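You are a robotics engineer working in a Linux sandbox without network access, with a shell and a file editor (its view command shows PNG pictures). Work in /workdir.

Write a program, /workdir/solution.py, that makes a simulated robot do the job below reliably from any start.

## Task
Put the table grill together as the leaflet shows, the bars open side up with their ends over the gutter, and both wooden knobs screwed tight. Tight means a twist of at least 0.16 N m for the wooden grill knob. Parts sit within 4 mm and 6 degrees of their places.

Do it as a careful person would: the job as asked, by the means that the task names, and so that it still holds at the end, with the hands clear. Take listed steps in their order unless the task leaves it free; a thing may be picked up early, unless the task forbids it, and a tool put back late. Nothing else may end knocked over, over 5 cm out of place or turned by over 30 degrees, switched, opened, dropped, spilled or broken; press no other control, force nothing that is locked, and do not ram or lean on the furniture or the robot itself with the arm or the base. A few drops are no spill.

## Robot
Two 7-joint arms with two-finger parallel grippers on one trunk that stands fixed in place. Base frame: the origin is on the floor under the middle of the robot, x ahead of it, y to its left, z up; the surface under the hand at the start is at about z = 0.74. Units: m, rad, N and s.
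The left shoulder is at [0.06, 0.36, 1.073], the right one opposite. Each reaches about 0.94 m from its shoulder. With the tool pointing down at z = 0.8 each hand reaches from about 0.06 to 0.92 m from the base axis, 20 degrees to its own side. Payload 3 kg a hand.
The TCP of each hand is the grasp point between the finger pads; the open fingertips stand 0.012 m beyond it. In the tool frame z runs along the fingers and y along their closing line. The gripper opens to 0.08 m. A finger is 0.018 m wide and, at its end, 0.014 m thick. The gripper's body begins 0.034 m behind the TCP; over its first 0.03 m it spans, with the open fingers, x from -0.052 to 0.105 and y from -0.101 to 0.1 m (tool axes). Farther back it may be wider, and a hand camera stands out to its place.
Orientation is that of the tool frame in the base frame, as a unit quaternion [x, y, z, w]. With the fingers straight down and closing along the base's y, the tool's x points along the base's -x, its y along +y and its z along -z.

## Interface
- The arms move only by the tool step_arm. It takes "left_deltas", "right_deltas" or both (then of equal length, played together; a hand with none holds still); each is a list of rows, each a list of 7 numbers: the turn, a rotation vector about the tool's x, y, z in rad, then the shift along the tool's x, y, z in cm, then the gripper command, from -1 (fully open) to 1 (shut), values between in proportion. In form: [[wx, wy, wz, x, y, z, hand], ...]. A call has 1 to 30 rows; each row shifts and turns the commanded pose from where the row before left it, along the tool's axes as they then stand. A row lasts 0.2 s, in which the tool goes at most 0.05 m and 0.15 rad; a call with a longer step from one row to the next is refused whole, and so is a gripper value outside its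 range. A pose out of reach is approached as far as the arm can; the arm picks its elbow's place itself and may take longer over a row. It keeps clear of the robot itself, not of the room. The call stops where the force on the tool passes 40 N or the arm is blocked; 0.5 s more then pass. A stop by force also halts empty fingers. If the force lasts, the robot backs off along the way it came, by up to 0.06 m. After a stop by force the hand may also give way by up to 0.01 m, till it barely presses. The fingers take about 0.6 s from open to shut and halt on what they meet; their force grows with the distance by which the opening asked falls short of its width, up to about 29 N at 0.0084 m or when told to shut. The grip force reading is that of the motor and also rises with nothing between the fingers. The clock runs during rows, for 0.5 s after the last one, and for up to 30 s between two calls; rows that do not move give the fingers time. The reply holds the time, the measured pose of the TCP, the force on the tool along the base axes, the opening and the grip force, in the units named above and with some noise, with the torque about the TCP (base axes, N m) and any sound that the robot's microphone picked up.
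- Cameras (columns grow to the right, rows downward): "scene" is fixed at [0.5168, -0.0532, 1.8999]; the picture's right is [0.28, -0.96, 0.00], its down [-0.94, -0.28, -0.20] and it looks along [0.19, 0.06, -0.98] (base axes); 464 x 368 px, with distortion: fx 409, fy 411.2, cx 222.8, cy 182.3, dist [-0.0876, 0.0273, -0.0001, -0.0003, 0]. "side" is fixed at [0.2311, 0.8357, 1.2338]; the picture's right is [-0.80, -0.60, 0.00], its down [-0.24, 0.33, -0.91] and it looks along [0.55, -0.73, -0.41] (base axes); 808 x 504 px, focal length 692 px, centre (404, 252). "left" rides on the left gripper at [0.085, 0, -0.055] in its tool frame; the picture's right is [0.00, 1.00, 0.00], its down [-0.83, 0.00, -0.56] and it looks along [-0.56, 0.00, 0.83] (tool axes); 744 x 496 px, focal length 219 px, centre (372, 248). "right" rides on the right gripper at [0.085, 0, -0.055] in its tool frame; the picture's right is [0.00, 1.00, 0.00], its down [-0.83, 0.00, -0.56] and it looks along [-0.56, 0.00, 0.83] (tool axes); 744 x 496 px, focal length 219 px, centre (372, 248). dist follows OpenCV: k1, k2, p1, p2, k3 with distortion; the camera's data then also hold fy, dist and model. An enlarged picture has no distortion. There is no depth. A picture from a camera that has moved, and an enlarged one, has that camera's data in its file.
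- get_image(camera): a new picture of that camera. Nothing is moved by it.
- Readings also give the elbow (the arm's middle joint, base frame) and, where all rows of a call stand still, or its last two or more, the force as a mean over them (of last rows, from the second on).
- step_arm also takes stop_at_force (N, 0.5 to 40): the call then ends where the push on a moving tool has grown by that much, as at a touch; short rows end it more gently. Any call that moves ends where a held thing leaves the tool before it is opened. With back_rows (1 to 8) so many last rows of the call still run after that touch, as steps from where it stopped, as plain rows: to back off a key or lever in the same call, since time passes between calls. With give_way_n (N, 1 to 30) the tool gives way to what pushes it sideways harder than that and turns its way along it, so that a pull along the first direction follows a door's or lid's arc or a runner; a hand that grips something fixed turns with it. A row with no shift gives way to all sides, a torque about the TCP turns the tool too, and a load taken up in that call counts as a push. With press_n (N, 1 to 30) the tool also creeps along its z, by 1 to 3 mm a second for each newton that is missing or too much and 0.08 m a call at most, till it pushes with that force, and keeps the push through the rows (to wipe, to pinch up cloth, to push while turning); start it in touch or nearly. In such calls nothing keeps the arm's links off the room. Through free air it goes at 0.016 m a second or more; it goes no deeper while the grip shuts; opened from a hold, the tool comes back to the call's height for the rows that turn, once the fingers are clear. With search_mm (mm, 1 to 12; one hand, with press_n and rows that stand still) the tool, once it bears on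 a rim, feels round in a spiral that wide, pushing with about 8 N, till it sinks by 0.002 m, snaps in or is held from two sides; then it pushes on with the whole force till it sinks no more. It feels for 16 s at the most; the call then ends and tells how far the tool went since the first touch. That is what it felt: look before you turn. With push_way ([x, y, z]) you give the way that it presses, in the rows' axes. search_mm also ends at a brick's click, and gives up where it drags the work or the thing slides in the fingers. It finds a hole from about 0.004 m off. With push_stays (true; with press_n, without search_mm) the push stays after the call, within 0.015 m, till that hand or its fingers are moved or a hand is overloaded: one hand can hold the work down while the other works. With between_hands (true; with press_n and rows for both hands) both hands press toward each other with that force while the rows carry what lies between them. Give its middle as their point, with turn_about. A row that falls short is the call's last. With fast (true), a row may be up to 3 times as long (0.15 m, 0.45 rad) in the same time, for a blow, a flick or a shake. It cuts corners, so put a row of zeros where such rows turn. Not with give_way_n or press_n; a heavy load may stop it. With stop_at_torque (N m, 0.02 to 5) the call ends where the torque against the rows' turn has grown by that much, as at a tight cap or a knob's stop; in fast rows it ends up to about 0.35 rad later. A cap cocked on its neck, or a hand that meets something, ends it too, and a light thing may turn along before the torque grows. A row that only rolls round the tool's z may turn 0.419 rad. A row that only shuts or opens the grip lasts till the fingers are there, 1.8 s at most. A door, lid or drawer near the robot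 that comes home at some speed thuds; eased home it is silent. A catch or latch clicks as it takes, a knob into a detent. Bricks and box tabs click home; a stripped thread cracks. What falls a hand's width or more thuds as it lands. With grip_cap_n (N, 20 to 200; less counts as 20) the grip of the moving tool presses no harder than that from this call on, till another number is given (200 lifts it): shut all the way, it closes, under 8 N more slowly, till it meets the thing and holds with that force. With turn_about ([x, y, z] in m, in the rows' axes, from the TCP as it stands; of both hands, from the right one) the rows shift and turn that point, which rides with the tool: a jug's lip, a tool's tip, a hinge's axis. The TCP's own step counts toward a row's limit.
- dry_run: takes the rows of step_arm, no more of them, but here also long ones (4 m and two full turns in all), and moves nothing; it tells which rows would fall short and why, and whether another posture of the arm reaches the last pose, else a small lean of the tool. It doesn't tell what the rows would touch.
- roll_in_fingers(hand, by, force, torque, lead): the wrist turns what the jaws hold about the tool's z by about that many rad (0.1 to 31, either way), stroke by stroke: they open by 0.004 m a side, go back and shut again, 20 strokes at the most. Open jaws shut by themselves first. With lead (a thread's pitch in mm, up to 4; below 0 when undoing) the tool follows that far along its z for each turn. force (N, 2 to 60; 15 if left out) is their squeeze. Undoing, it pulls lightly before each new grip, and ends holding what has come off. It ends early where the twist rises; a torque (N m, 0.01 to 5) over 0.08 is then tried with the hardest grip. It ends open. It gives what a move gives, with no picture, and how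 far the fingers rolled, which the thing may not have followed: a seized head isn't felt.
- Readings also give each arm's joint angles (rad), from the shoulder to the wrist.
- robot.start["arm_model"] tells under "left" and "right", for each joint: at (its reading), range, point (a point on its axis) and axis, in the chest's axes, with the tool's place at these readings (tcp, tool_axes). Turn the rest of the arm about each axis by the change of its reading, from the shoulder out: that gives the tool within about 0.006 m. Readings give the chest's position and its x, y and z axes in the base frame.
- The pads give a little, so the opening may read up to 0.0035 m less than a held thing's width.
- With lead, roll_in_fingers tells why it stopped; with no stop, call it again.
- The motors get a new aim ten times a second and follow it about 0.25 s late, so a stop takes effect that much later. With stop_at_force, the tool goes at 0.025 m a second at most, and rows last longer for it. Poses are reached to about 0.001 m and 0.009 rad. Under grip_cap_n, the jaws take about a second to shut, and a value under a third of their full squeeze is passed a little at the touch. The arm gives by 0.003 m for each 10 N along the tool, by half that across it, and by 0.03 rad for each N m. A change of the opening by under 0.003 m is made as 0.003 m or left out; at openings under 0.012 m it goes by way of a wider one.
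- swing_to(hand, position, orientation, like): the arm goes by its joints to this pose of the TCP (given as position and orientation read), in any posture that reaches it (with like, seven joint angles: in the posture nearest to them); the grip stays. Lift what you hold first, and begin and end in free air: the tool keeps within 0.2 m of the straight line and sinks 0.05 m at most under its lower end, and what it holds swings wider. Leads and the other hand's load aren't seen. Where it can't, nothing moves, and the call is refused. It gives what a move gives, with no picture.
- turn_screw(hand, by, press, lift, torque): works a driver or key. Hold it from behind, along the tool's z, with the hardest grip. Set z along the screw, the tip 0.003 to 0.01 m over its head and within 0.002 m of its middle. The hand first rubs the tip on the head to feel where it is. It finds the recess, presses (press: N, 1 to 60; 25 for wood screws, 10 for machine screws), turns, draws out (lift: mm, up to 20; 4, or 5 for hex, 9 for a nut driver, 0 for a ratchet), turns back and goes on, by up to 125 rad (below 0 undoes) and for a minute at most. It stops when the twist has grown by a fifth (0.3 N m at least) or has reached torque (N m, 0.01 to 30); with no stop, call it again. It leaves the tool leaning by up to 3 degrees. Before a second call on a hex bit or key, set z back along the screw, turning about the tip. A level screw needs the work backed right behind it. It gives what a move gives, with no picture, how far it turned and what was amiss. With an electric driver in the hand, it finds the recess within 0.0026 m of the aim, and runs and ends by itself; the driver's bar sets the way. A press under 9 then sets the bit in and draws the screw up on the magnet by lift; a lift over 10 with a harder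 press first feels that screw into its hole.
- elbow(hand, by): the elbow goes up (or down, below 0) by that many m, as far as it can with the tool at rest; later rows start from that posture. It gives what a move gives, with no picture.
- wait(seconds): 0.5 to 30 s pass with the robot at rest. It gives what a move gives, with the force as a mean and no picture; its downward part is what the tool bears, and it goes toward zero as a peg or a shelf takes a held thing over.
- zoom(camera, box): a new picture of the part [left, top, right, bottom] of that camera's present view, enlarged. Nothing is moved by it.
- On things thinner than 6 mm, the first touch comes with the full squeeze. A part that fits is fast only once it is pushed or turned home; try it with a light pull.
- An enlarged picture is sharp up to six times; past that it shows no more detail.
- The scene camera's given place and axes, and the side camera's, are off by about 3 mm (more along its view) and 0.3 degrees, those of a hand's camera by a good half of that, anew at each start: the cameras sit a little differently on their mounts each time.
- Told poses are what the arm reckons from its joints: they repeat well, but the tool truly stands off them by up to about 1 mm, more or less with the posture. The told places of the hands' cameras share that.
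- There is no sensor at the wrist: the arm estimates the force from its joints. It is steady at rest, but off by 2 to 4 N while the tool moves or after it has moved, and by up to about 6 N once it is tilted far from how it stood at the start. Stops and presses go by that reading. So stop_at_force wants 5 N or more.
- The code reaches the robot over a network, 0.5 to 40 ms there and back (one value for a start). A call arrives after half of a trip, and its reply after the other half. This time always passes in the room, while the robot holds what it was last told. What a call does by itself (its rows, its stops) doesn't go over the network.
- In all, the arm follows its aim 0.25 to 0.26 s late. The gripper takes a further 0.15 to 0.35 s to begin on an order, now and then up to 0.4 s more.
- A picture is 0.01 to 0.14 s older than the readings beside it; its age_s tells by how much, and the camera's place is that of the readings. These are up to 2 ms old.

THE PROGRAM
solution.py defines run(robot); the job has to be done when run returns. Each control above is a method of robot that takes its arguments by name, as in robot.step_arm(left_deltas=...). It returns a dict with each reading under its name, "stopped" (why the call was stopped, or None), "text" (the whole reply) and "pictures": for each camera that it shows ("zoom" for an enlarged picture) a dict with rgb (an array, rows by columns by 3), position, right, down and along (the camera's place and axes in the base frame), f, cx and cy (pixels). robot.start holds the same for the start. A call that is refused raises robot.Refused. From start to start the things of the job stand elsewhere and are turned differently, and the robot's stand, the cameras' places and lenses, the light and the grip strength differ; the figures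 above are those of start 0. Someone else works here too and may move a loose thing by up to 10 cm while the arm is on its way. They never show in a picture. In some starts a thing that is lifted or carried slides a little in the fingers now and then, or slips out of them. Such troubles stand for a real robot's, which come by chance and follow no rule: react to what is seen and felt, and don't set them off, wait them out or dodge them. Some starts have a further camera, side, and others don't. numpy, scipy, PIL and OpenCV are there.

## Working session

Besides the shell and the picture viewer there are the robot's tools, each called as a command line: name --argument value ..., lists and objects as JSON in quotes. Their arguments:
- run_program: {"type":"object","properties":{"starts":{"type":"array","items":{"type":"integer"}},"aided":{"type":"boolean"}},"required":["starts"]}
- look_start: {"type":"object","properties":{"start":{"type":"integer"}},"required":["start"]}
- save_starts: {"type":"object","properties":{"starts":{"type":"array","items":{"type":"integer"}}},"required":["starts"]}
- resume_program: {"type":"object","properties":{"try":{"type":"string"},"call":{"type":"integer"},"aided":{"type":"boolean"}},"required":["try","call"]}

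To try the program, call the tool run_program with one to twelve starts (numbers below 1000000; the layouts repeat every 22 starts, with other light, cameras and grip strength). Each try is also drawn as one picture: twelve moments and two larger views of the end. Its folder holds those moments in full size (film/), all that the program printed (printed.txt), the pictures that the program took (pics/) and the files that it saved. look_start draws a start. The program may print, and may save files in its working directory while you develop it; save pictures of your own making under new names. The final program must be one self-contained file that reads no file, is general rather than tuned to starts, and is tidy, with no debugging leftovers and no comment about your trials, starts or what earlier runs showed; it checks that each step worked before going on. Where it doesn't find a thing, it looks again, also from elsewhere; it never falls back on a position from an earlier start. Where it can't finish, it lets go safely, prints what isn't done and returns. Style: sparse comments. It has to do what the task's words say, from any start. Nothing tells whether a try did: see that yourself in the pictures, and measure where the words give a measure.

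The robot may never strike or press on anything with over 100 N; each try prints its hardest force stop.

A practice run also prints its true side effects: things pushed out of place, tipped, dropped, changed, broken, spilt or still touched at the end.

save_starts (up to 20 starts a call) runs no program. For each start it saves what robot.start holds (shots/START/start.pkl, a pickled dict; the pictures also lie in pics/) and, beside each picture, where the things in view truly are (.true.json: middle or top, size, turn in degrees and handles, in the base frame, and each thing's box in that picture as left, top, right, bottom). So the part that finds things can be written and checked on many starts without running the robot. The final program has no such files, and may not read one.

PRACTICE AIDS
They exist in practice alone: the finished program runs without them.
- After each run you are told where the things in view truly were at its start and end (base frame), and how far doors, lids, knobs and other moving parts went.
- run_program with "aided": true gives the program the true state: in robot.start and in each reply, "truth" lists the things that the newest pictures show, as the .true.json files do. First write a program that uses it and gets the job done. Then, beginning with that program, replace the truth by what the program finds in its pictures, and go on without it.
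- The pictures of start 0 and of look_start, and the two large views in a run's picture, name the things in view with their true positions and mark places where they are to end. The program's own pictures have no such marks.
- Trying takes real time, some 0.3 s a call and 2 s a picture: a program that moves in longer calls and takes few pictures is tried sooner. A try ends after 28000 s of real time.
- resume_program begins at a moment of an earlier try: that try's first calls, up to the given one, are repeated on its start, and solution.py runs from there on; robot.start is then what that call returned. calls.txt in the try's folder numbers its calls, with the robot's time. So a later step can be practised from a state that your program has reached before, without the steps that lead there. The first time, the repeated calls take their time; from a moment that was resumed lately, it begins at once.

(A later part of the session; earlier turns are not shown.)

run_program --starts '[7,14,12,25,24,26,30,32]' --aided true

```text
start 7: the program ran to its end; ended at 1106 s after 533 calls; force stops 0; side effects: none; picture: runs/018_start7/film.png
truly, at the start (base frame, m): table grill body middle [0.803, 0.036, 0.781], turned 88.0 degrees; grill bar middle [0.837, 0.491, 0.766], turned -91.0 degrees; grill bar middle [0.837, 0.453, 0.766], turned -91.0 degrees; grill bar middle [0.836, 0.415, 0.766], turned -91.0 degrees; grill bar middle [0.835, 0.377, 0.766], turned -91.0 degrees; grill bar middle [0.834, 0.339, 0.766], turned -91.0 degrees; grill bar middle [0.834, 0.301, 0.766], turned -91.0 degrees; notched bearer middle [0.8, -0.205, 0.766], turned 0.0 degrees; notched bearer middle [0.8, -0.242, 0.766], turned 0.0 degrees; grease gutter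 middle [0.8, -0.29, 0.762], turned 0.0 degrees; fire brick middle [0.728, -0.344, 0.763], turned -90.0 degrees; fire brick middle [0.728, -0.408, 0.763], turned -90.0 degrees; fire brick middle [0.872, -0.344, 0.763], turned -90.0 degrees; fire brick middle [0.872, -0.408, 0.763], turned -90.0 degrees; wooden grill knob middle [0.626, 0.263, 0.756], turned -109.0 degrees; wooden grill knob middle [0.657, 0.339, 0.767], turned -123.0 degrees
truly, at the end (base frame, m): table grill body middle [0.681, 0.011, 0.781], turned 90.0 degrees; grill bar middle [0.669, 0.073, 0.828], turned -90.0 degrees; grill bar middle [0.67, 0.115, 0.828], turned -90.0 degrees; grill bar middle [0.671, 0.031, 0.828], turned 90.0 degrees; grill bar middle [0.669, -0.011, 0.828], turned 90.0 degrees; grill bar middle [0.669, -0.053, 0.828], turned 90.0 degrees; grill bar middle [0.67, -0.095, 0.828], turned -90.0 degrees; notched bearer middle [0.736, 0.01, 0.811], turned 90.0 degrees; notched bearer middle [0.591, 0.01, 0.817], turned 90.0 degrees; grease gutter middle [0.768, 0.011, 0.797], turned 90.0 degrees; fire brick middle [0.663, -0.084, 0.772], turned -90.0 degrees; fire brick middle [0.663, -0.021, 0.772], turned -90.0 degrees; fire brick middle [0.663, 0.107, 0.772], turned -90.0 degrees; fire brick middle [0.663, 0.043, 0.772], turned -90.0 degrees; wooden grill knob middle [0.663, 0.184, 0.828], turned -80.0 degrees; wooden grill knob middle [0.664, -0.162, 0.828], turned 127.0 degrees
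there is no room to take the knob so

start 14: the program ran to its end; ended at 1184 s after 598 calls; force stops 0; side effects: none; picture: runs/018_start14/film.png
truly, at the start (base frame, m): table grill body middle [0.77, 0.033, 0.781], turned 178.0 degrees; grill bar middle [0.833, 0.484, 0.766], turned -87.0 degrees; grill bar middle [0.835, 0.446, 0.766], turned -87.0 degrees; grill bar middle [0.837, 0.408, 0.766], turned -87.0 degrees; grill bar middle [0.839, 0.37, 0.766], turned -87.0 degrees; grill bar middle [0.841, 0.332, 0.766], turned -87.0 degrees; grill bar middle [0.844, 0.294, 0.766], turned -87.0 degrees; notched bearer middle [0.8, -0.205, 0.766], turned 0.0 degrees; notched bearer middle [0.8, -0.242, 0.766], turned 0.0 degrees; grease gutter middle [0.8, -0.29, 0.762], turned 0.0 degrees; fire brick middle [0.728, -0.344, 0.763], turned -90.0 degrees; fire brick middle [0.728, -0.408, 0.763], turned -90.0 degrees; fire brick middle [0.872, -0.344, 0.763], turned -90.0 degrees; fire brick middle [0.872, -0.408, 0.763], turned -90.0 degrees; wooden grill knob middle [0.641, 0.475, 0.767], turned 28.0 degrees; wooden grill knob middle [0.694, 0.209, 0.756], turned -86.0 degrees
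truly, at the end (base frame, m): table grill body middle [0.665, -0.007, 0.781], turned -93.0 degrees; grill bar middle [0.678, 0.054, 0.828], turned -93.0 degrees; grill bar middle [0.68, 0.096, 0.828], turned -93.0 degrees; grill bar middle [0.676, 0.012, 0.828], turned 87.0 degrees; grill bar middle [0.675, -0.03, 0.828], turned 87.0 degrees; grill bar middle [0.673, -0.072, 0.828], turned 87.0 degrees; grill bar middle [0.671, -0.114, 0.828], turned -93.0 degrees; notched bearer middle [0.61, -0.006, 0.811], turned 87.0 degrees; notched bearer middle [0.754, -0.012, 0.817], turned 87.0 degrees; grease gutter middle [0.579, -0.004, 0.797], turned 88.0 degrees; fire brick middle [0.677, -0.103, 0.772], turned -92.0 degrees; fire brick middle [0.679, -0.038, 0.772], turned -92.0 degrees; fire brick middle [0.687, 0.086, 0.772], turned -93.0 degrees; fire brick middle [0.683, 0.023, 0.772], turned -93.0 degrees; wooden grill knob middle [0.674, -0.181, 0.828], turned -130.0 degrees; wooden grill knob middle [0.69, 0.165, 0.828], turned 128.0 degrees
the brick is not where it was
stopped in row 5 (right hand): the held thing left the tool; the commanded pose is now the measured one
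a hand did not get to its place

start 12: the program ran to its end; ended at 1025 s after 638 calls; force stops 0; side effects: none; picture: runs/018_start12/film.png
truly, at the start (base frame, m): table grill body middle [0.738, 0.041, 0.781], turned -1.0 degrees; grill bar middle [0.796, 0.442, 0.766], turned -102.0 degrees; grill bar middle [0.788, 0.404, 0.766], turned -102.0 degrees; grill bar middle [0.78, 0.367, 0.766], turned -102.0 degrees; grill bar middle [0.772, 0.33, 0.766], turned -102.0 degrees; grill bar middle [0.764, 0.293, 0.766], turned -102.0 degrees; grill bar middle [0.756, 0.256, 0.766], turned -102.0 degrees; notched bearer middle [0.726, -0.257, 0.766], turned 0.0 degrees; notched bearer middle [0.726, -0.294, 0.766], turned 0.0 degrees; grease gutter middle [0.727, -0.342, 0.762], turned 0.0 degrees; fire brick middle [0.655, -0.396, 0.763], turned -90.0 degrees; fire brick middle [0.655, -0.46, 0.763], turned -90.0 degrees; fire brick middle [0.799, -0.396, 0.763], turned -90.0 degrees; fire brick middle [0.799, -0.46, 0.763], turned -90.0 degrees; wooden grill knob middle [0.581, 0.439, 0.76], turned 108.0 degrees; wooden grill knob middle [0.608, 0.18, 0.756], turned 92.0 degrees
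truly, at the end (base frame, m): table grill body middle [0.637, -0.067, 0.781], turned -90.0 degrees; grill bar middle [0.798, 0.444, 0.773], turned 78.0 degrees; grill bar middle [0.647, -0.005, 0.828], turned -90.0 degrees; grill bar middle [0.647, -0.047, 0.828], turned 90.0 degrees; grill bar middle [0.648, -0.089, 0.828], turned 90.0 degrees; grill bar middle [0.649, -0.131, 0.828], turned 90.0 degrees; grill bar middle [0.648, -0.173, 0.828], turned -90.0 degrees; notched bearer middle [0.582, -0.067, 0.811], turned 90.0 degrees; notched bearer middle [0.726, -0.068, 0.817], turned 90.0 degrees; grease gutter middle [0.551, -0.067, 0.797], turned 90.0 degrees; fire brick middle [0.654, -0.162, 0.772], turned -90.0 degrees; fire brick middle [0.654, -0.036, 0.772], turned -90.0 degrees; fire brick middle [0.655, 0.026, 0.772], turned -90.0 degrees; fire brick middle [0.653, -0.098, 0.772], turned -90.0 degrees; wooden grill knob middle [0.581, 0.439, 0.76], turned 105.0 degrees; wooden grill knob middle [0.608, 0.18, 0.756], turned 92.0 degrees
stopped in row 5 (left hand): the held thing left the tool; the commanded pose is now the measured one
no bar is in sight
no bar is in sight
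no bar is in sight
no bar is in sight
no bar is in sight
no bar is in sight
no bar is in sight
Not done: 1 x bar, 2 x knob

start 25: the program ran to its end; ended at 724 s after 490 calls; force stops 0; side effects: none; picture: runs/018_start25/film.png
truly, at the start (base frame, m): table grill body middle [0.719, -0.138, 0.781], turned -3.0 degrees; grill bar middle [0.806, 0.388, 0.766], turned -86.0 degrees; grill bar middle [0.808, 0.35, 0.766], turned -86.0 degrees; grill bar middle [0.811, 0.312, 0.766], turned -86.0 degrees; grill bar middle [0.814, 0.275, 0.766], turned -86.0 degrees; grill bar middle [0.817, 0.237, 0.766], turned -86.0 degrees; grill bar middle [0.819, 0.199, 0.766], turned -86.0 degrees; notched bearer middle [0.75, -0.305, 0.766], turned 0.0 degrees; notched bearer middle [0.75, -0.342, 0.766], turned 0.0 degrees; grease gutter middle [0.75, -0.39, 0.762], turned 0.0 degrees; fire brick middle [0.678, -0.444, 0.763], turned -90.0 degrees; fire brick middle [0.678, -0.508, 0.763], turned -90.0 degrees; fire brick middle [0.822, -0.444, 0.763], turned -90.0 degrees; fire brick middle [0.822, -0.508, 0.763], turned -90.0 degrees; wooden grill knob middle [0.623, 0.32, 0.767], turned 49.0 degrees; wooden grill knob middle [0.625, 0.24, 0.767], turned -61.0 degrees
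truly, at the end (base frame, m): table grill body middle [0.632, -0.028, 0.781], turned -89.0 degrees; grill bar middle [0.806, 0.388, 0.766], turned -86.0 degrees; grill bar middle [0.808, 0.35, 0.766], turned -86.0 degrees; grill bar middle [0.811, 0.312, 0.766], turned -86.0 degrees; grill bar middle [0.814, 0.275, 0.766], turned -86.0 degrees; grill bar middle [0.817, 0.237, 0.766], turned -86.0 degrees; grill bar middle [0.819, 0.199, 0.766], turned -86.0 degrees; notched bearer middle [0.578, -0.03, 0.811], turned 91.0 degrees; notched bearer middle [0.721, -0.027, 0.817], turned 91.0 degrees; grease gutter middle [0.75, -0.39, 0.762], turned 0.0 degrees; fire brick middle [0.65, -0.06, 0.772], turned -89.0 degrees; fire brick middle [0.649, 0.004, 0.772], turned -89.0 degrees; fire brick middle [0.651, -0.123, 0.772], turned -89.0 degrees; fire brick middle [0.648, 0.066, 0.772], turned -89.0 degrees; wooden grill knob middle [0.623, 0.32, 0.767], turned 49.0 degrees; wooden grill knob middle [0.625, 0.24, 0.767], turned -61.0 degrees
there is no room to take the brick so
there is no room to take the brick so
no gutter can be taken
no gutter can be taken
no gutter can be taken
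no gutter can be taken
no gutter can be taken
no gutter can be taken
no gutter can be taken
Not done: 1 x gutter, 6 x bar, 2 x knob

start 24: the program ran to its end; ended at 1589 s after 1064 calls; force stops 1, the hardest at 46 N; side effects: none; picture: runs/018_start24/film.png
truly, at the start (base frame, m): table grill body middle [0.675, 0.076, 0.781], turned -90.0 degrees; grill bar middle [0.813, 0.535, 0.766], turned -89.0 degrees; grill bar middle [0.581, 0.536, 0.748], turned -178.0 degrees; grill bar middle [0.814, 0.459, 0.766], turned -89.0 degrees; grill bar middle [0.815, 0.421, 0.766], turned -89.0 degrees; grill bar middle [0.815, 0.383, 0.766], turned -89.0 degrees; grill bar middle [0.816, 0.345, 0.766], turned -89.0 degrees; notched bearer middle [0.75, -0.155, 0.766], turned 0.0 degrees; notched bearer middle [0.75, -0.192, 0.766], turned 0.0 degrees; grease gutter middle [0.75, -0.24, 0.762], turned 0.0 degrees; fire brick middle [0.678, -0.294, 0.763], turned -90.0 degrees; fire brick middle [0.678, -0.358, 0.763], turned -90.0 degrees; fire brick middle [0.822, -0.294, 0.763], turned -90.0 degrees; fire brick middle [0.822, -0.358, 0.763], turned -90.0 degrees; wooden grill knob middle [0.652, 0.52, 0.767], turned -26.0 degrees; wooden grill knob middle [0.648, 0.333, 0.767], turned 150.0 degrees
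truly, at the end (base frame, m): table grill body middle [0.642, 0.053, 0.781], turned -90.0 degrees; grill bar middle [0.811, 0.535, 0.766], turned -89.0 degrees; grill bar middle [0.581, 0.536, 0.748], turned -178.0 degrees; grill bar middle [0.817, 0.465, 0.77], turned -89.0 degrees; grill bar middle [0.655, -0.01, 0.828], turned -90.0 degrees; grill bar middle [0.658, 0.032, 0.828], turned -90.0 degrees; grill bar middle [0.654, -0.052, 0.828], turned -90.0 degrees; notched bearer middle [0.731, 0.054, 0.817], turned 90.0 degrees; notched bearer middle [0.587, 0.053, 0.811], turned 91.0 degrees; grease gutter middle [0.557, 0.052, 0.797], turned 91.0 degrees; fire brick middle [0.66, -0.043, 0.772], turned -90.0 degrees; fire brick middle [0.659, 0.022, 0.772], turned -89.0 degrees; fire brick middle [0.658, 0.147, 0.772], turned -90.0 degrees; fire brick middle [0.659, 0.086, 0.772], turned -90.0 degrees; wooden grill knob middle [0.656, 0.528, 0.767], turned 64.0 degrees; wooden grill knob middle [0.653, 0.341, 0.767], turned 60.0 degrees
stopped in row 5 (right hand): the held thing left the tool; the commanded pose is now the measured one
stopped in row 5 (left hand): the held thing left the tool; the commanded pose is now the measured one
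the bar has not settled in its place
the body did not follow
the bar does not go in
the bar does not go in
the bar does not go in
the bar does not go in
the bar does not go in
Not done: 4 x bar, 2 x knob

start 26: the program ran to its end; ended at 1121 s after 559 calls; force stops 0; side effects: none; picture: runs/018_start26/film.png
truly, at the start (base frame, m): table grill body middle [0.702, -0.125, 0.781], turned -90.0 degrees; grill bar middle [0.585, 0.327, 0.748], turned 170.0 degrees; grill bar middle [0.799, 0.294, 0.766], turned -89.0 degrees; grill bar middle [0.799, 0.256, 0.766], turned -89.0 degrees; grill bar middle [0.8, 0.218, 0.766], turned -89.0 degrees; grill bar middle [0.8, 0.18, 0.766], turned -89.0 degrees; grill bar middle [0.801, 0.142, 0.766], turned -89.0 degrees; notched bearer middle [0.75, -0.355, 0.766], turned 0.0 degrees; notched bearer middle [0.75, -0.392, 0.766], turned 0.0 degrees; grease gutter middle [0.75, -0.44, 0.762], turned 0.0 degrees; fire brick middle [0.678, -0.494, 0.763], turned -90.0 degrees; fire brick middle [0.678, -0.558, 0.763], turned -90.0 degrees; fire brick middle [0.822, -0.494, 0.763], turned -90.0 degrees; fire brick middle [0.822, -0.558, 0.763], turned -90.0 degrees; wooden grill knob middle [0.828, 0.345, 0.767], turned 79.0 degrees; wooden grill knob middle [0.659, 0.196, 0.767], turned -90.0 degrees
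truly, at the end (base frame, m): table grill body middle [0.614, -0.071, 0.781], turned -90.0 degrees; grill bar middle [0.624, 0.033, 0.828], turned -90.0 degrees; grill bar middle [0.625, -0.135, 0.828], turned -90.0 degrees; grill bar middle [0.624, -0.093, 0.828], turned -90.0 degrees; grill bar middle [0.625, -0.051, 0.828], turned -90.0 degrees; grill bar middle [0.626, -0.009, 0.828], turned -90.0 degrees; grill bar middle [0.623, -0.177, 0.828], turned -90.0 degrees; notched bearer middle [0.56, -0.071, 0.811], turned 90.0 degrees; notched bearer middle [0.704, -0.072, 0.817], turned 90.0 degrees; grease gutter middle [0.529, -0.071, 0.797], turned 90.0 degrees; fire brick middle [0.631, -0.167, 0.772], turned -90.0 degrees; fire brick middle [0.631, -0.104, 0.772], turned -90.0 degrees; fire brick middle [0.632, 0.023, 0.772], turned -90.0 degrees; fire brick middle [0.63, -0.039, 0.772], turned -90.0 degrees; wooden grill knob middle [0.632, 0.101, 0.828], turned 89.0 degrees; wooden grill knob middle [0.631, -0.245, 0.828], turned 165.0 degrees
the fingers did not get round the knob
stopped in row 5 (left hand): the held thing left the tool; the commanded pose is now the measured one

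start 30: the program ran to its end; ended at 1183 s after 620 calls; force stops 0; side effects: none; picture: runs/018_start30/film.png
truly, at the start (base frame, m): table grill body middle [0.691, -0.061, 0.781], turned -86.0 degrees; grill bar middle [0.775, 0.38, 0.766], turned -89.0 degrees; grill bar middle [0.776, 0.342, 0.766], turned -89.0 degrees; grill bar middle [0.776, 0.304, 0.766], turned -89.0 degrees; grill bar middle [0.776, 0.266, 0.766], turned -89.0 degrees; grill bar middle [0.777, 0.228, 0.766], turned -89.0 degrees; grill bar middle [0.777, 0.19, 0.766], turned -89.0 degrees; notched bearer middle [0.75, -0.305, 0.766], turned 0.0 degrees; notched bearer middle [0.75, -0.342, 0.766], turned 0.0 degrees; grease gutter middle [0.75, -0.39, 0.762], turned 0.0 degrees; fire brick middle [0.678, -0.444, 0.763], turned -90.0 degrees; fire brick middle [0.678, -0.508, 0.763], turned -90.0 degrees; fire brick middle [0.822, -0.444, 0.763], turned -90.0 degrees; fire brick middle [0.822, -0.508, 0.763], turned -90.0 degrees; wooden grill knob middle [0.624, 0.313, 0.767], turned 1.0 degrees; wooden grill knob middle [0.624, 0.234, 0.777], turned -179.0 degrees
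truly, at the end (base frame, m): table grill body middle [0.624, -0.05, 0.781], turned -90.0 degrees; grill bar middle [0.637, 0.012, 0.828], turned -91.0 degrees; grill bar middle [0.635, 0.054, 0.828], turned -91.0 degrees; grill bar middle [0.635, -0.03, 0.828], turned 89.0 degrees; grill bar middle [0.635, -0.072, 0.828], turned 89.0 degrees; grill bar middle [0.636, -0.114, 0.828], turned 89.0 degrees; grill bar middle [0.633, -0.155, 0.828], turned -91.0 degrees; notched bearer middle [0.713, -0.051, 0.817], turned 90.0 degrees; notched bearer middle [0.569, -0.05, 0.811], turned 90.0 degrees; grease gutter middle [0.538, -0.051, 0.797], turned 90.0 degrees; fire brick middle [0.641, -0.083, 0.772], turned -90.0 degrees; fire brick middle [0.641, -0.146, 0.772], turned -90.0 degrees; fire brick middle [0.641, -0.02, 0.772], turned -90.0 degrees; fire brick middle [0.641, 0.043, 0.772], turned -90.0 degrees; wooden grill knob middle [0.641, -0.223, 0.828], turned 50.0 degrees; wooden grill knob middle [0.642, 0.123, 0.828], turned 179.0 degrees
there is no room to take the brick so
there is no room to take the brick so

start 32: the program ran to its end; ended at 1009 s after 494 calls; force stops 0; side effects: none; picture: runs/018_start32/film.png
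truly, at the start (base frame, m): table grill body middle [0.767, -0.014, 0.781], turned 97.0 degrees; grill bar middle [0.851, 0.443, 0.766], turned -91.0 degrees; grill bar middle [0.851, 0.405, 0.766], turned -91.0 degrees; grill bar middle [0.85, 0.367, 0.766], turned -91.0 degrees; grill bar middle [0.85, 0.329, 0.766], turned -91.0 degrees; grill bar middle [0.849, 0.291, 0.766], turned -91.0 degrees; grill bar middle [0.848, 0.253, 0.766], turned -91.0 degrees; notched bearer middle [0.8, -0.255, 0.766], turned 0.0 degrees; notched bearer middle [0.8, -0.292, 0.766], turned 0.0 degrees; grease gutter middle [0.8, -0.34, 0.762], turned 0.0 degrees; fire brick middle [0.728, -0.394, 0.763], turned -90.0 degrees; fire brick middle [0.728, -0.458, 0.763], turned -90.0 degrees; fire brick middle [0.872, -0.394, 0.763], turned -90.0 degrees; fire brick middle [0.872, -0.458, 0.763], turned -90.0 degrees; wooden grill knob middle [0.687, 0.438, 0.767], turned -90.0 degrees; wooden grill knob middle [0.67, 0.247, 0.767], turned -155.0 degrees
truly, at the end (base frame, m): table grill body middle [0.689, -0.03, 0.781], turned 90.0 degrees; grill bar middle [0.678, 0.032, 0.828], turned -90.0 degrees; grill bar middle [0.677, 0.074, 0.828], turned -90.0 degrees; grill bar middle [0.679, -0.01, 0.828], turned 90.0 degrees; grill bar middle [0.679, -0.052, 0.828], turned 90.0 degrees; grill bar middle [0.679, -0.094, 0.828], turned 90.0 degrees; grill bar middle [0.678, -0.136, 0.828], turned -90.0 degrees; notched bearer middle [0.6, -0.031, 0.817], turned 90.0 degrees; notched bearer middle [0.744, -0.03, 0.811], turned 90.0 degrees; grease gutter middle [0.777, -0.029, 0.797], turned 90.0 degrees; fire brick middle [0.672, -0.125, 0.772], turned -90.0 degrees; fire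 brick middle [0.671, -0.063, 0.772], turned -89.0 degrees; fire brick middle [0.671, 0.066, 0.772], turned -90.0 degrees; fire brick middle [0.67, 0.002, 0.772], turned -90.0 degrees; wooden grill knob middle [0.671, 0.143, 0.828], turned 35.0 degrees; wooden grill knob middle [0.673, -0.203, 0.828], turned -163.0 degrees
```

```bash
cd /workdir && ls && wc -l src/* && ls runs | tail -20 && grep -n -E "TROUBLE|missed|dry|swing|shove|rolled|review|body way|slid" runs/018_start25/log.txt | head -80
```

```text
dev
out
pics
runs
shots
solution.py
src
start0
    85 src/00_head.py
    63 src/05_dev.py
   216 src/10_shapes.py
   350 src/20_vision.py
   262 src/30_robot.py
   144 src/40_bench.py
   377 src/50_plan.py
   480 src/60_job.py
  1977 total
017_start1
017_start12
017_start14
017_start16
017_start17
017_start19
017_start2
017_start20
017_start3
017_start5
017_start7
017_start9
018_start12
018_start14
018_start24
018_start25
018_start26
018_start30
018_start32
018_start7
11:[26 24s] body way ((721 -119 -3) (684 -44 -3) (690 -38 -18) (690 -38 -33) (690 -38 -48) (672 -32 -63) (650 -30 -90)) ([-105.    86.5   65. ] [105.  -86.5  65. ])
13:[43 94s] slid None ((3.10 23.10 [-7.  -3.2 -0.2] (2.24 0.33)) (3.10 23.30 [ 8.6  3.9 -1. ] (1.83 0.30)))
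19:[54 112s] !!!!!!!! TROUBLE there is no room to take the brick so
34:[97 165s]   held brick [ 651.7 -119.4  813.1] yaw 0.5 pitch -0.4 roll -9.1 m 0.45 err[1.7 0.6 0.1] 1 slid [ 1.  -0.3 -1.1 -1.7  0.4  0.1]
37:[103 173s]   held brick [ 653.  -120.8  776.4] yaw 0.3 pitch 0.7 roll -10.1 m 0.58 err[2.  0.2 0.4] 1 slid [-0.2 -0.1  0.1  2.2 -0.3  0.2]
42:[107 177s] shove 11.42 8.55 (right [  -0.9   -0.5   -0.    -0.5    0.9    0.     0.     0.    -1.   678.6 -444.8  788.8] [-15.   0.   0.])
44:[111 205s]   shoved [-15.   0.   0.] [ 4.8 -0.3  3.7]
49:[135 227s]   review brick [ 652.1 -120.8  773.3] yaw 0.8 pitch 0.1 roll -0.2 m 0.68 err[1.1 0.2 1.3] 0 (1.65 0.23) 0.67
58:[152 260s]   held brick [649.2  63.9 813.1] yaw 0.4 pitch -0.3 roll 10.5 m 0.53 err[1.2 0.9 0.1] 1 slid [ 0.9 -0.3 -1.3  0.6  0.5 -0. ]
62:[156 268s]   held brick [649.7  64.7 776.8] yaw 0.5 pitch 0.3 roll 8.1 m 0.58 err[1.7 0.7 0.8] 1 slid [-0.2 -0.1 -0.1 -0.4 -0.3 -0.1]
69:[163 280s] !!!!!!!! TROUBLE there is no room to take the brick so
74:[189 303s]   review brick [ 652.1 -120.8  773.2] yaw 0.8 pitch 0.1 roll -0.1 m 0.68 err[1.1 0.2 1.2] 0 (1.63 0.16) 0.67
75:[189 303s]   review brick [649.   65.2 773.5] yaw 0.7 pitch 0.2 roll 0.7 m 0.67 err[1.  0.2 1.5] 0 (1.56 0.69) 0.69
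78:[189 303s] shove inf 8.41 (right [  -0.5    0.9   -0.     0.9    0.5    0.     0.    -0.    -1.   731.8 -449.5  788.5] [15.   0.1  0. ])
81:[195 336s]   shoved [15.   0.1  0. ] [-3.1  0.1  5.3]
86:[219 359s]   review brick [ 651.8 -120.8  773.4] yaw 0.8 pitch 0.1 roll -0.2 m 0.69 err[0.8 0.2 1.4] 0 (1.54 0.25) 0.68
87:[219 359s]   review brick [648.8  65.1 773.6] yaw 0.6 pitch 0.2 roll 0.6 m 0.67 err[0.8 0.1 1.6] 0 (1.67 0.68) 0.68
96:[235 390s]   held brick [650.3 -58.  811.2] yaw 0.5 pitch 0.2 roll -5.4 m 0.42 err[ 1.3 -0.   0.2] 0 slid [ 0.9 -0.3 -1.3  0.4 -0.   0.1]
99:[239 398s]   held brick [651.4 -58.8 775.7] yaw 0.6 pitch 0.0 roll -5.4 m 0.54 err[1.4 0.2 0.7] 0 slid [-0.  -0.1  0.1  0.5  0.3 -0. ]
110:[258 423s]   held brick [649.    2.9 810.6] yaw 0.7 pitch 0.3 roll -0.2 m 0.42 err[2.  0.9 0.6] 0 slid [ 0.7 -0.3 -1.3  0.4  0.1  0. ]
113:[263 431s]   held brick [650.8   4.7 774.2] yaw 0.7 pitch 0.2 roll 0.5 m 0.56 err[1.8 0.7 1.2] 0 slid [ 0.   0.1 -0.3 -0.2  0.   0. ]
124:[281 453s]   held bearer [578.1 -29.5 847.2] yaw 90.5 pitch -0.1 roll -0.9 m 0.61 err[0.1 0.5 1.2] 0 slid [ 1.  -0.1  0.5  1.   0.1 -0.1]
129:[287 463s]   held bearer [578.4 -29.6 812.4] yaw 90.7 pitch -0.1 roll -0.1 m 0.66 err[0.4 0.4 1.4] 0 slid [ 0.  -0.   0.1  0.   0.1  0.1]
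140:[306 486s]   held bearer [722.7 -27.6 852.1] yaw 90.4 pitch 0.2 roll -0.8 m 0.60 err[0.7 0.4 1.1] 0 slid [ 1.   0.   0.5  0.6  0.1 -0.1]
143:[312 495s]   held bearer [721.9 -26.6 818.5] yaw 90.6 pitch -0.1 roll -0.7 m 0.64 err[0.9 0.4 1.5] 0 slid [-0.  -0.2  0.2  0.6 -0.2  0.1]
148:[316 499s] shove inf inf None
149:[316 499s] !!!!!!!! TROUBLE no gutter can be taken
154:[342 524s]   review brick [ 652.  -122.6  773.1] yaw 0.8 pitch 0.2 roll 0.1 m 0.69 err[1.  0.4 1.1] 0 (0.48 0.23) 0.67
155:[342 524s]   review brick [649.1  66.6 773.3] yaw 0.4 pitch 0.3 roll 0.5 m 0.65 err[1.1 0.6 1.3] 1 (0.41 0.69) 0.65
156:[342 524s]   review brick [650.6 -59.4 773. ] yaw 1.1 pitch 0.4 roll 0.2 m 0.71 err[0.6 0.6 1. ] 0 (0.77 0.49) 0.70
157:[342 524s]   review brick [650.2   4.4 773.2] yaw 0.8 pitch 0.2 roll 0.4 m 0.69 err[1.2 0.4 1.2] 0 (0.87 0.41) 0.69
158:[342 524s]   review bearer [578.4 -30.  812. ] yaw 90.8 pitch -0.0 roll -0.8 m 0.65 err[ 0.4 -0.   1. ] 0 (1.16 0.79) 0.65
159:[342 524s]   review bearer [722.2 -26.8 818. ] yaw 90.8 pitch 0.0 roll -0.8 m 0.60 err[1.2 0.2 1. ] 0 (0.49 0.79) 0.60
162:[342 524s] shove inf inf None
163:[342 524s] !!!!!!!! TROUBLE no gutter can be taken
169:[370 560s]   review brick [ 652.1 -122.5  772.9] yaw 0.9 pitch 0.2 roll 0.1 m 0.69 err[1.1 0.5 0.9] 0 (0.49 0.25) 0.68
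170:[370 560s]   review brick [649.1  66.7 773.2] yaw 0.4 pitch 0.3 roll 0.5 m 0.64 err[1.1 0.7 1.2] 1 (0.40 0.64) 0.65
171:[370 560s]   review brick [650.7 -59.2 772.8] yaw 1.1 pitch 0.4 roll 0.3 m 0.71 err[0.7 0.8 0.8] 0 (0.74 0.51) 0.69
172:[370 560s]   review brick [650.3   4.6 773. ] yaw 0.9 pitch 0.2 roll 0.4 m 0.69 err[1.3 0.6 1. ] 0 (1.04 0.47) 0.69
173:[370 560s]   review bearer [578.4 -29.8 811.9] yaw 90.8 pitch -0.0 roll -0.7 m 0.66 err[0.4 0.2 0.9] 0 (1.00 0.70) 0.66
174:[370 560s]   review bearer [722.2 -26.6 817.9] yaw 90.8 pitch 0.1 roll -0.7 m 0.60 err[1.2 0.4 0.9] 0 (0.57 0.63) 0.60
177:[370 560s] shove inf inf None
178:[370 560s] !!!!!!!! TROUBLE no gutter can be taken
184:[398 596s]   review brick [ 652.1 -122.4  772.9] yaw 0.8 pitch 0.2 roll 0.0 m 0.73 err[1.1 0.6 0.9] 0 (0.44 0.18) 0.71
185:[398 596s]   review brick [649.2  66.9 773.4] yaw 0.5 pitch 0.2 roll 0.6 m 0.65 err[1.2 0.9 1.4] 1 (0.32 0.66) 0.66
186:[398 596s]   review brick [650.7 -59.  772.8] yaw 1.1 pitch 0.3 roll 0.4 m 0.69 err[0.7 1.  0.8] 0 (0.75 0.57) 0.68
187:[398 596s]   review brick [650.3   4.7 773.1] yaw 0.9 pitch 0.1 roll 0.5 m 0.69 err[1.3 0.7 1.1] 0 (1.13 0.56) 0.68
188:[398 596s]   review bearer [578.4 -29.7 811.9] yaw 90.8 pitch -0.0 roll -0.8 m 0.66 err[0.4 0.3 0.9] 0 (0.95 0.76) 0.66
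189:[398 596s]   review bearer [722.3 -26.6 817.9] yaw 90.8 pitch 0.0 roll -0.6 m 0.60 err[1.3 0.4 0.9] 0 (0.53 0.58) 0.60
192:[398 596s] shove inf inf None
193:[398 596s] !!!!!!!! TROUBLE no gutter can be taken
199:[426 631s]   review brick [ 652.2 -122.6  772.9] yaw 0.8 pitch 0.2 roll 0.1 m 0.70 err[1.2 0.4 0.9] 0 (0.47 0.22) 0.68
200:[426 631s]   review brick [649.2  66.5 773.3] yaw 0.5 pitch 0.2 roll 0.4 m 0.64 err[1.2 0.5 1.3] 1 (0.23 0.52) 0.66
201:[426 631s]   review brick [650.6 -59.3 772.8] yaw 1.1 pitch 0.3 roll 0.3 m 0.70 err[0.6 0.7 0.8] 0 (0.70 0.51) 0.69
202:[426 631s]   review brick [650.3   4.5 773. ] yaw 0.9 pitch 0.2 roll 0.4 m 0.70 err[1.3 0.5 1. ] 0 (1.01 0.49) 0.69
203:[426 631s]   review bearer [578.4 -30.  811.9] yaw 90.8 pitch -0.0 roll -0.8 m 0.67 err[0.4 0.  0.9] 0 (1.05 0.74) 0.67
204:[426 631s]   review bearer [722.2 -26.8 817.9] yaw 90.8 pitch 0.0 roll -0.7 m 0.60 err[1.2 0.2 0.9] 0 (0.55 0.65) 0.60
207:[426 631s] shove inf inf None
208:[426 631s] !!!!!!!! TROUBLE no gutter can be taken
214:[454 667s]   review brick [ 652.1 -122.5  772.9] yaw 0.7 pitch 0.1 roll -0.1 m 0.72 err[1.1 0.5 0.9] 0 (0.39 0.19) 0.71
215:[454 667s]   review brick [649.2  66.8 773.4] yaw 0.4 pitch 0.2 roll 0.5 m 0.62 err[1.2 0.8 1.4] 1 (0.41 0.68) 0.65
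216:[454 667s]   review brick [650.6 -59.  772.9] yaw 1.0 pitch 0.2 roll 0.4 m 0.70 err[0.6 1.  0.9] 0 (0.79 0.46) 0.69
217:[454 667s]   review brick [650.3   4.7 773. ] yaw 0.9 pitch 0.1 roll 0.5 m 0.68 err[1.3 0.7 1. ] 0 (1.15 0.53) 0.68
218:[454 667s]   review bearer [578.4 -29.8 811.9] yaw 90.8 pitch -0.0 roll -0.8 m 0.64 err[0.4 0.2 0.9] 0 (0.96 0.82) 0.64
219:[454 667s]   review bearer [722.3 -26.6 817.9] yaw 90.8 pitch 0.1 roll -0.8 m 0.60 err[1.3 0.4 0.9] 0 (0.58 0.80) 0.60
222:[454 667s] shove inf inf None
223:[454 667s] !!!!!!!! TROUBLE no gutter can be taken
229:[482 702s]   review brick [ 652.1 -122.4  773. ] yaw 0.7 pitch 0.2 roll -0.1 m 0.73 err[1.1 0.6 1. ] 0 (0.34 0.19) 0.73
230:[482 702s]   review brick [649.1  66.9 773.4] yaw 0.4 pitch 0.2 roll 0.6 m 0.63 err[1.1 0.9 1.4] 1 (0.44 0.73) 0.64
231:[482 702s]   review brick [650.7 -58.9 772.9] yaw 1.1 pitch 0.3 roll 0.3 m 0.69 err[0.7 1.1 0.9] 0 (0.75 0.58) 0.68
232:[482 702s]   review brick [650.2   4.7 773. ] yaw 0.9 pitch 0.2 roll 0.5 m 0.69 err[1.2 0.7 1. ] 0 (1.10 0.56) 0.68
233:[482 702s]   review bearer [578.4 -29.7 811.9] yaw 90.8 pitch -0.0 roll -0.9 m 0.60 err[0.4 0.3 0.9] 0 (0.96 0.87) 0.61
234:[482 702s]   review bearer [722.2 -26.5 818. ] yaw 90.8 pitch 0.0 roll -0.9 m 0.61 err[1.2 0.5 1. ] 0 (0.63 0.87) 0.61
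237:[482 702s] shove inf inf None
238:[482 702s] !!!!!!!! TROUBLE no gutter can be taken
```

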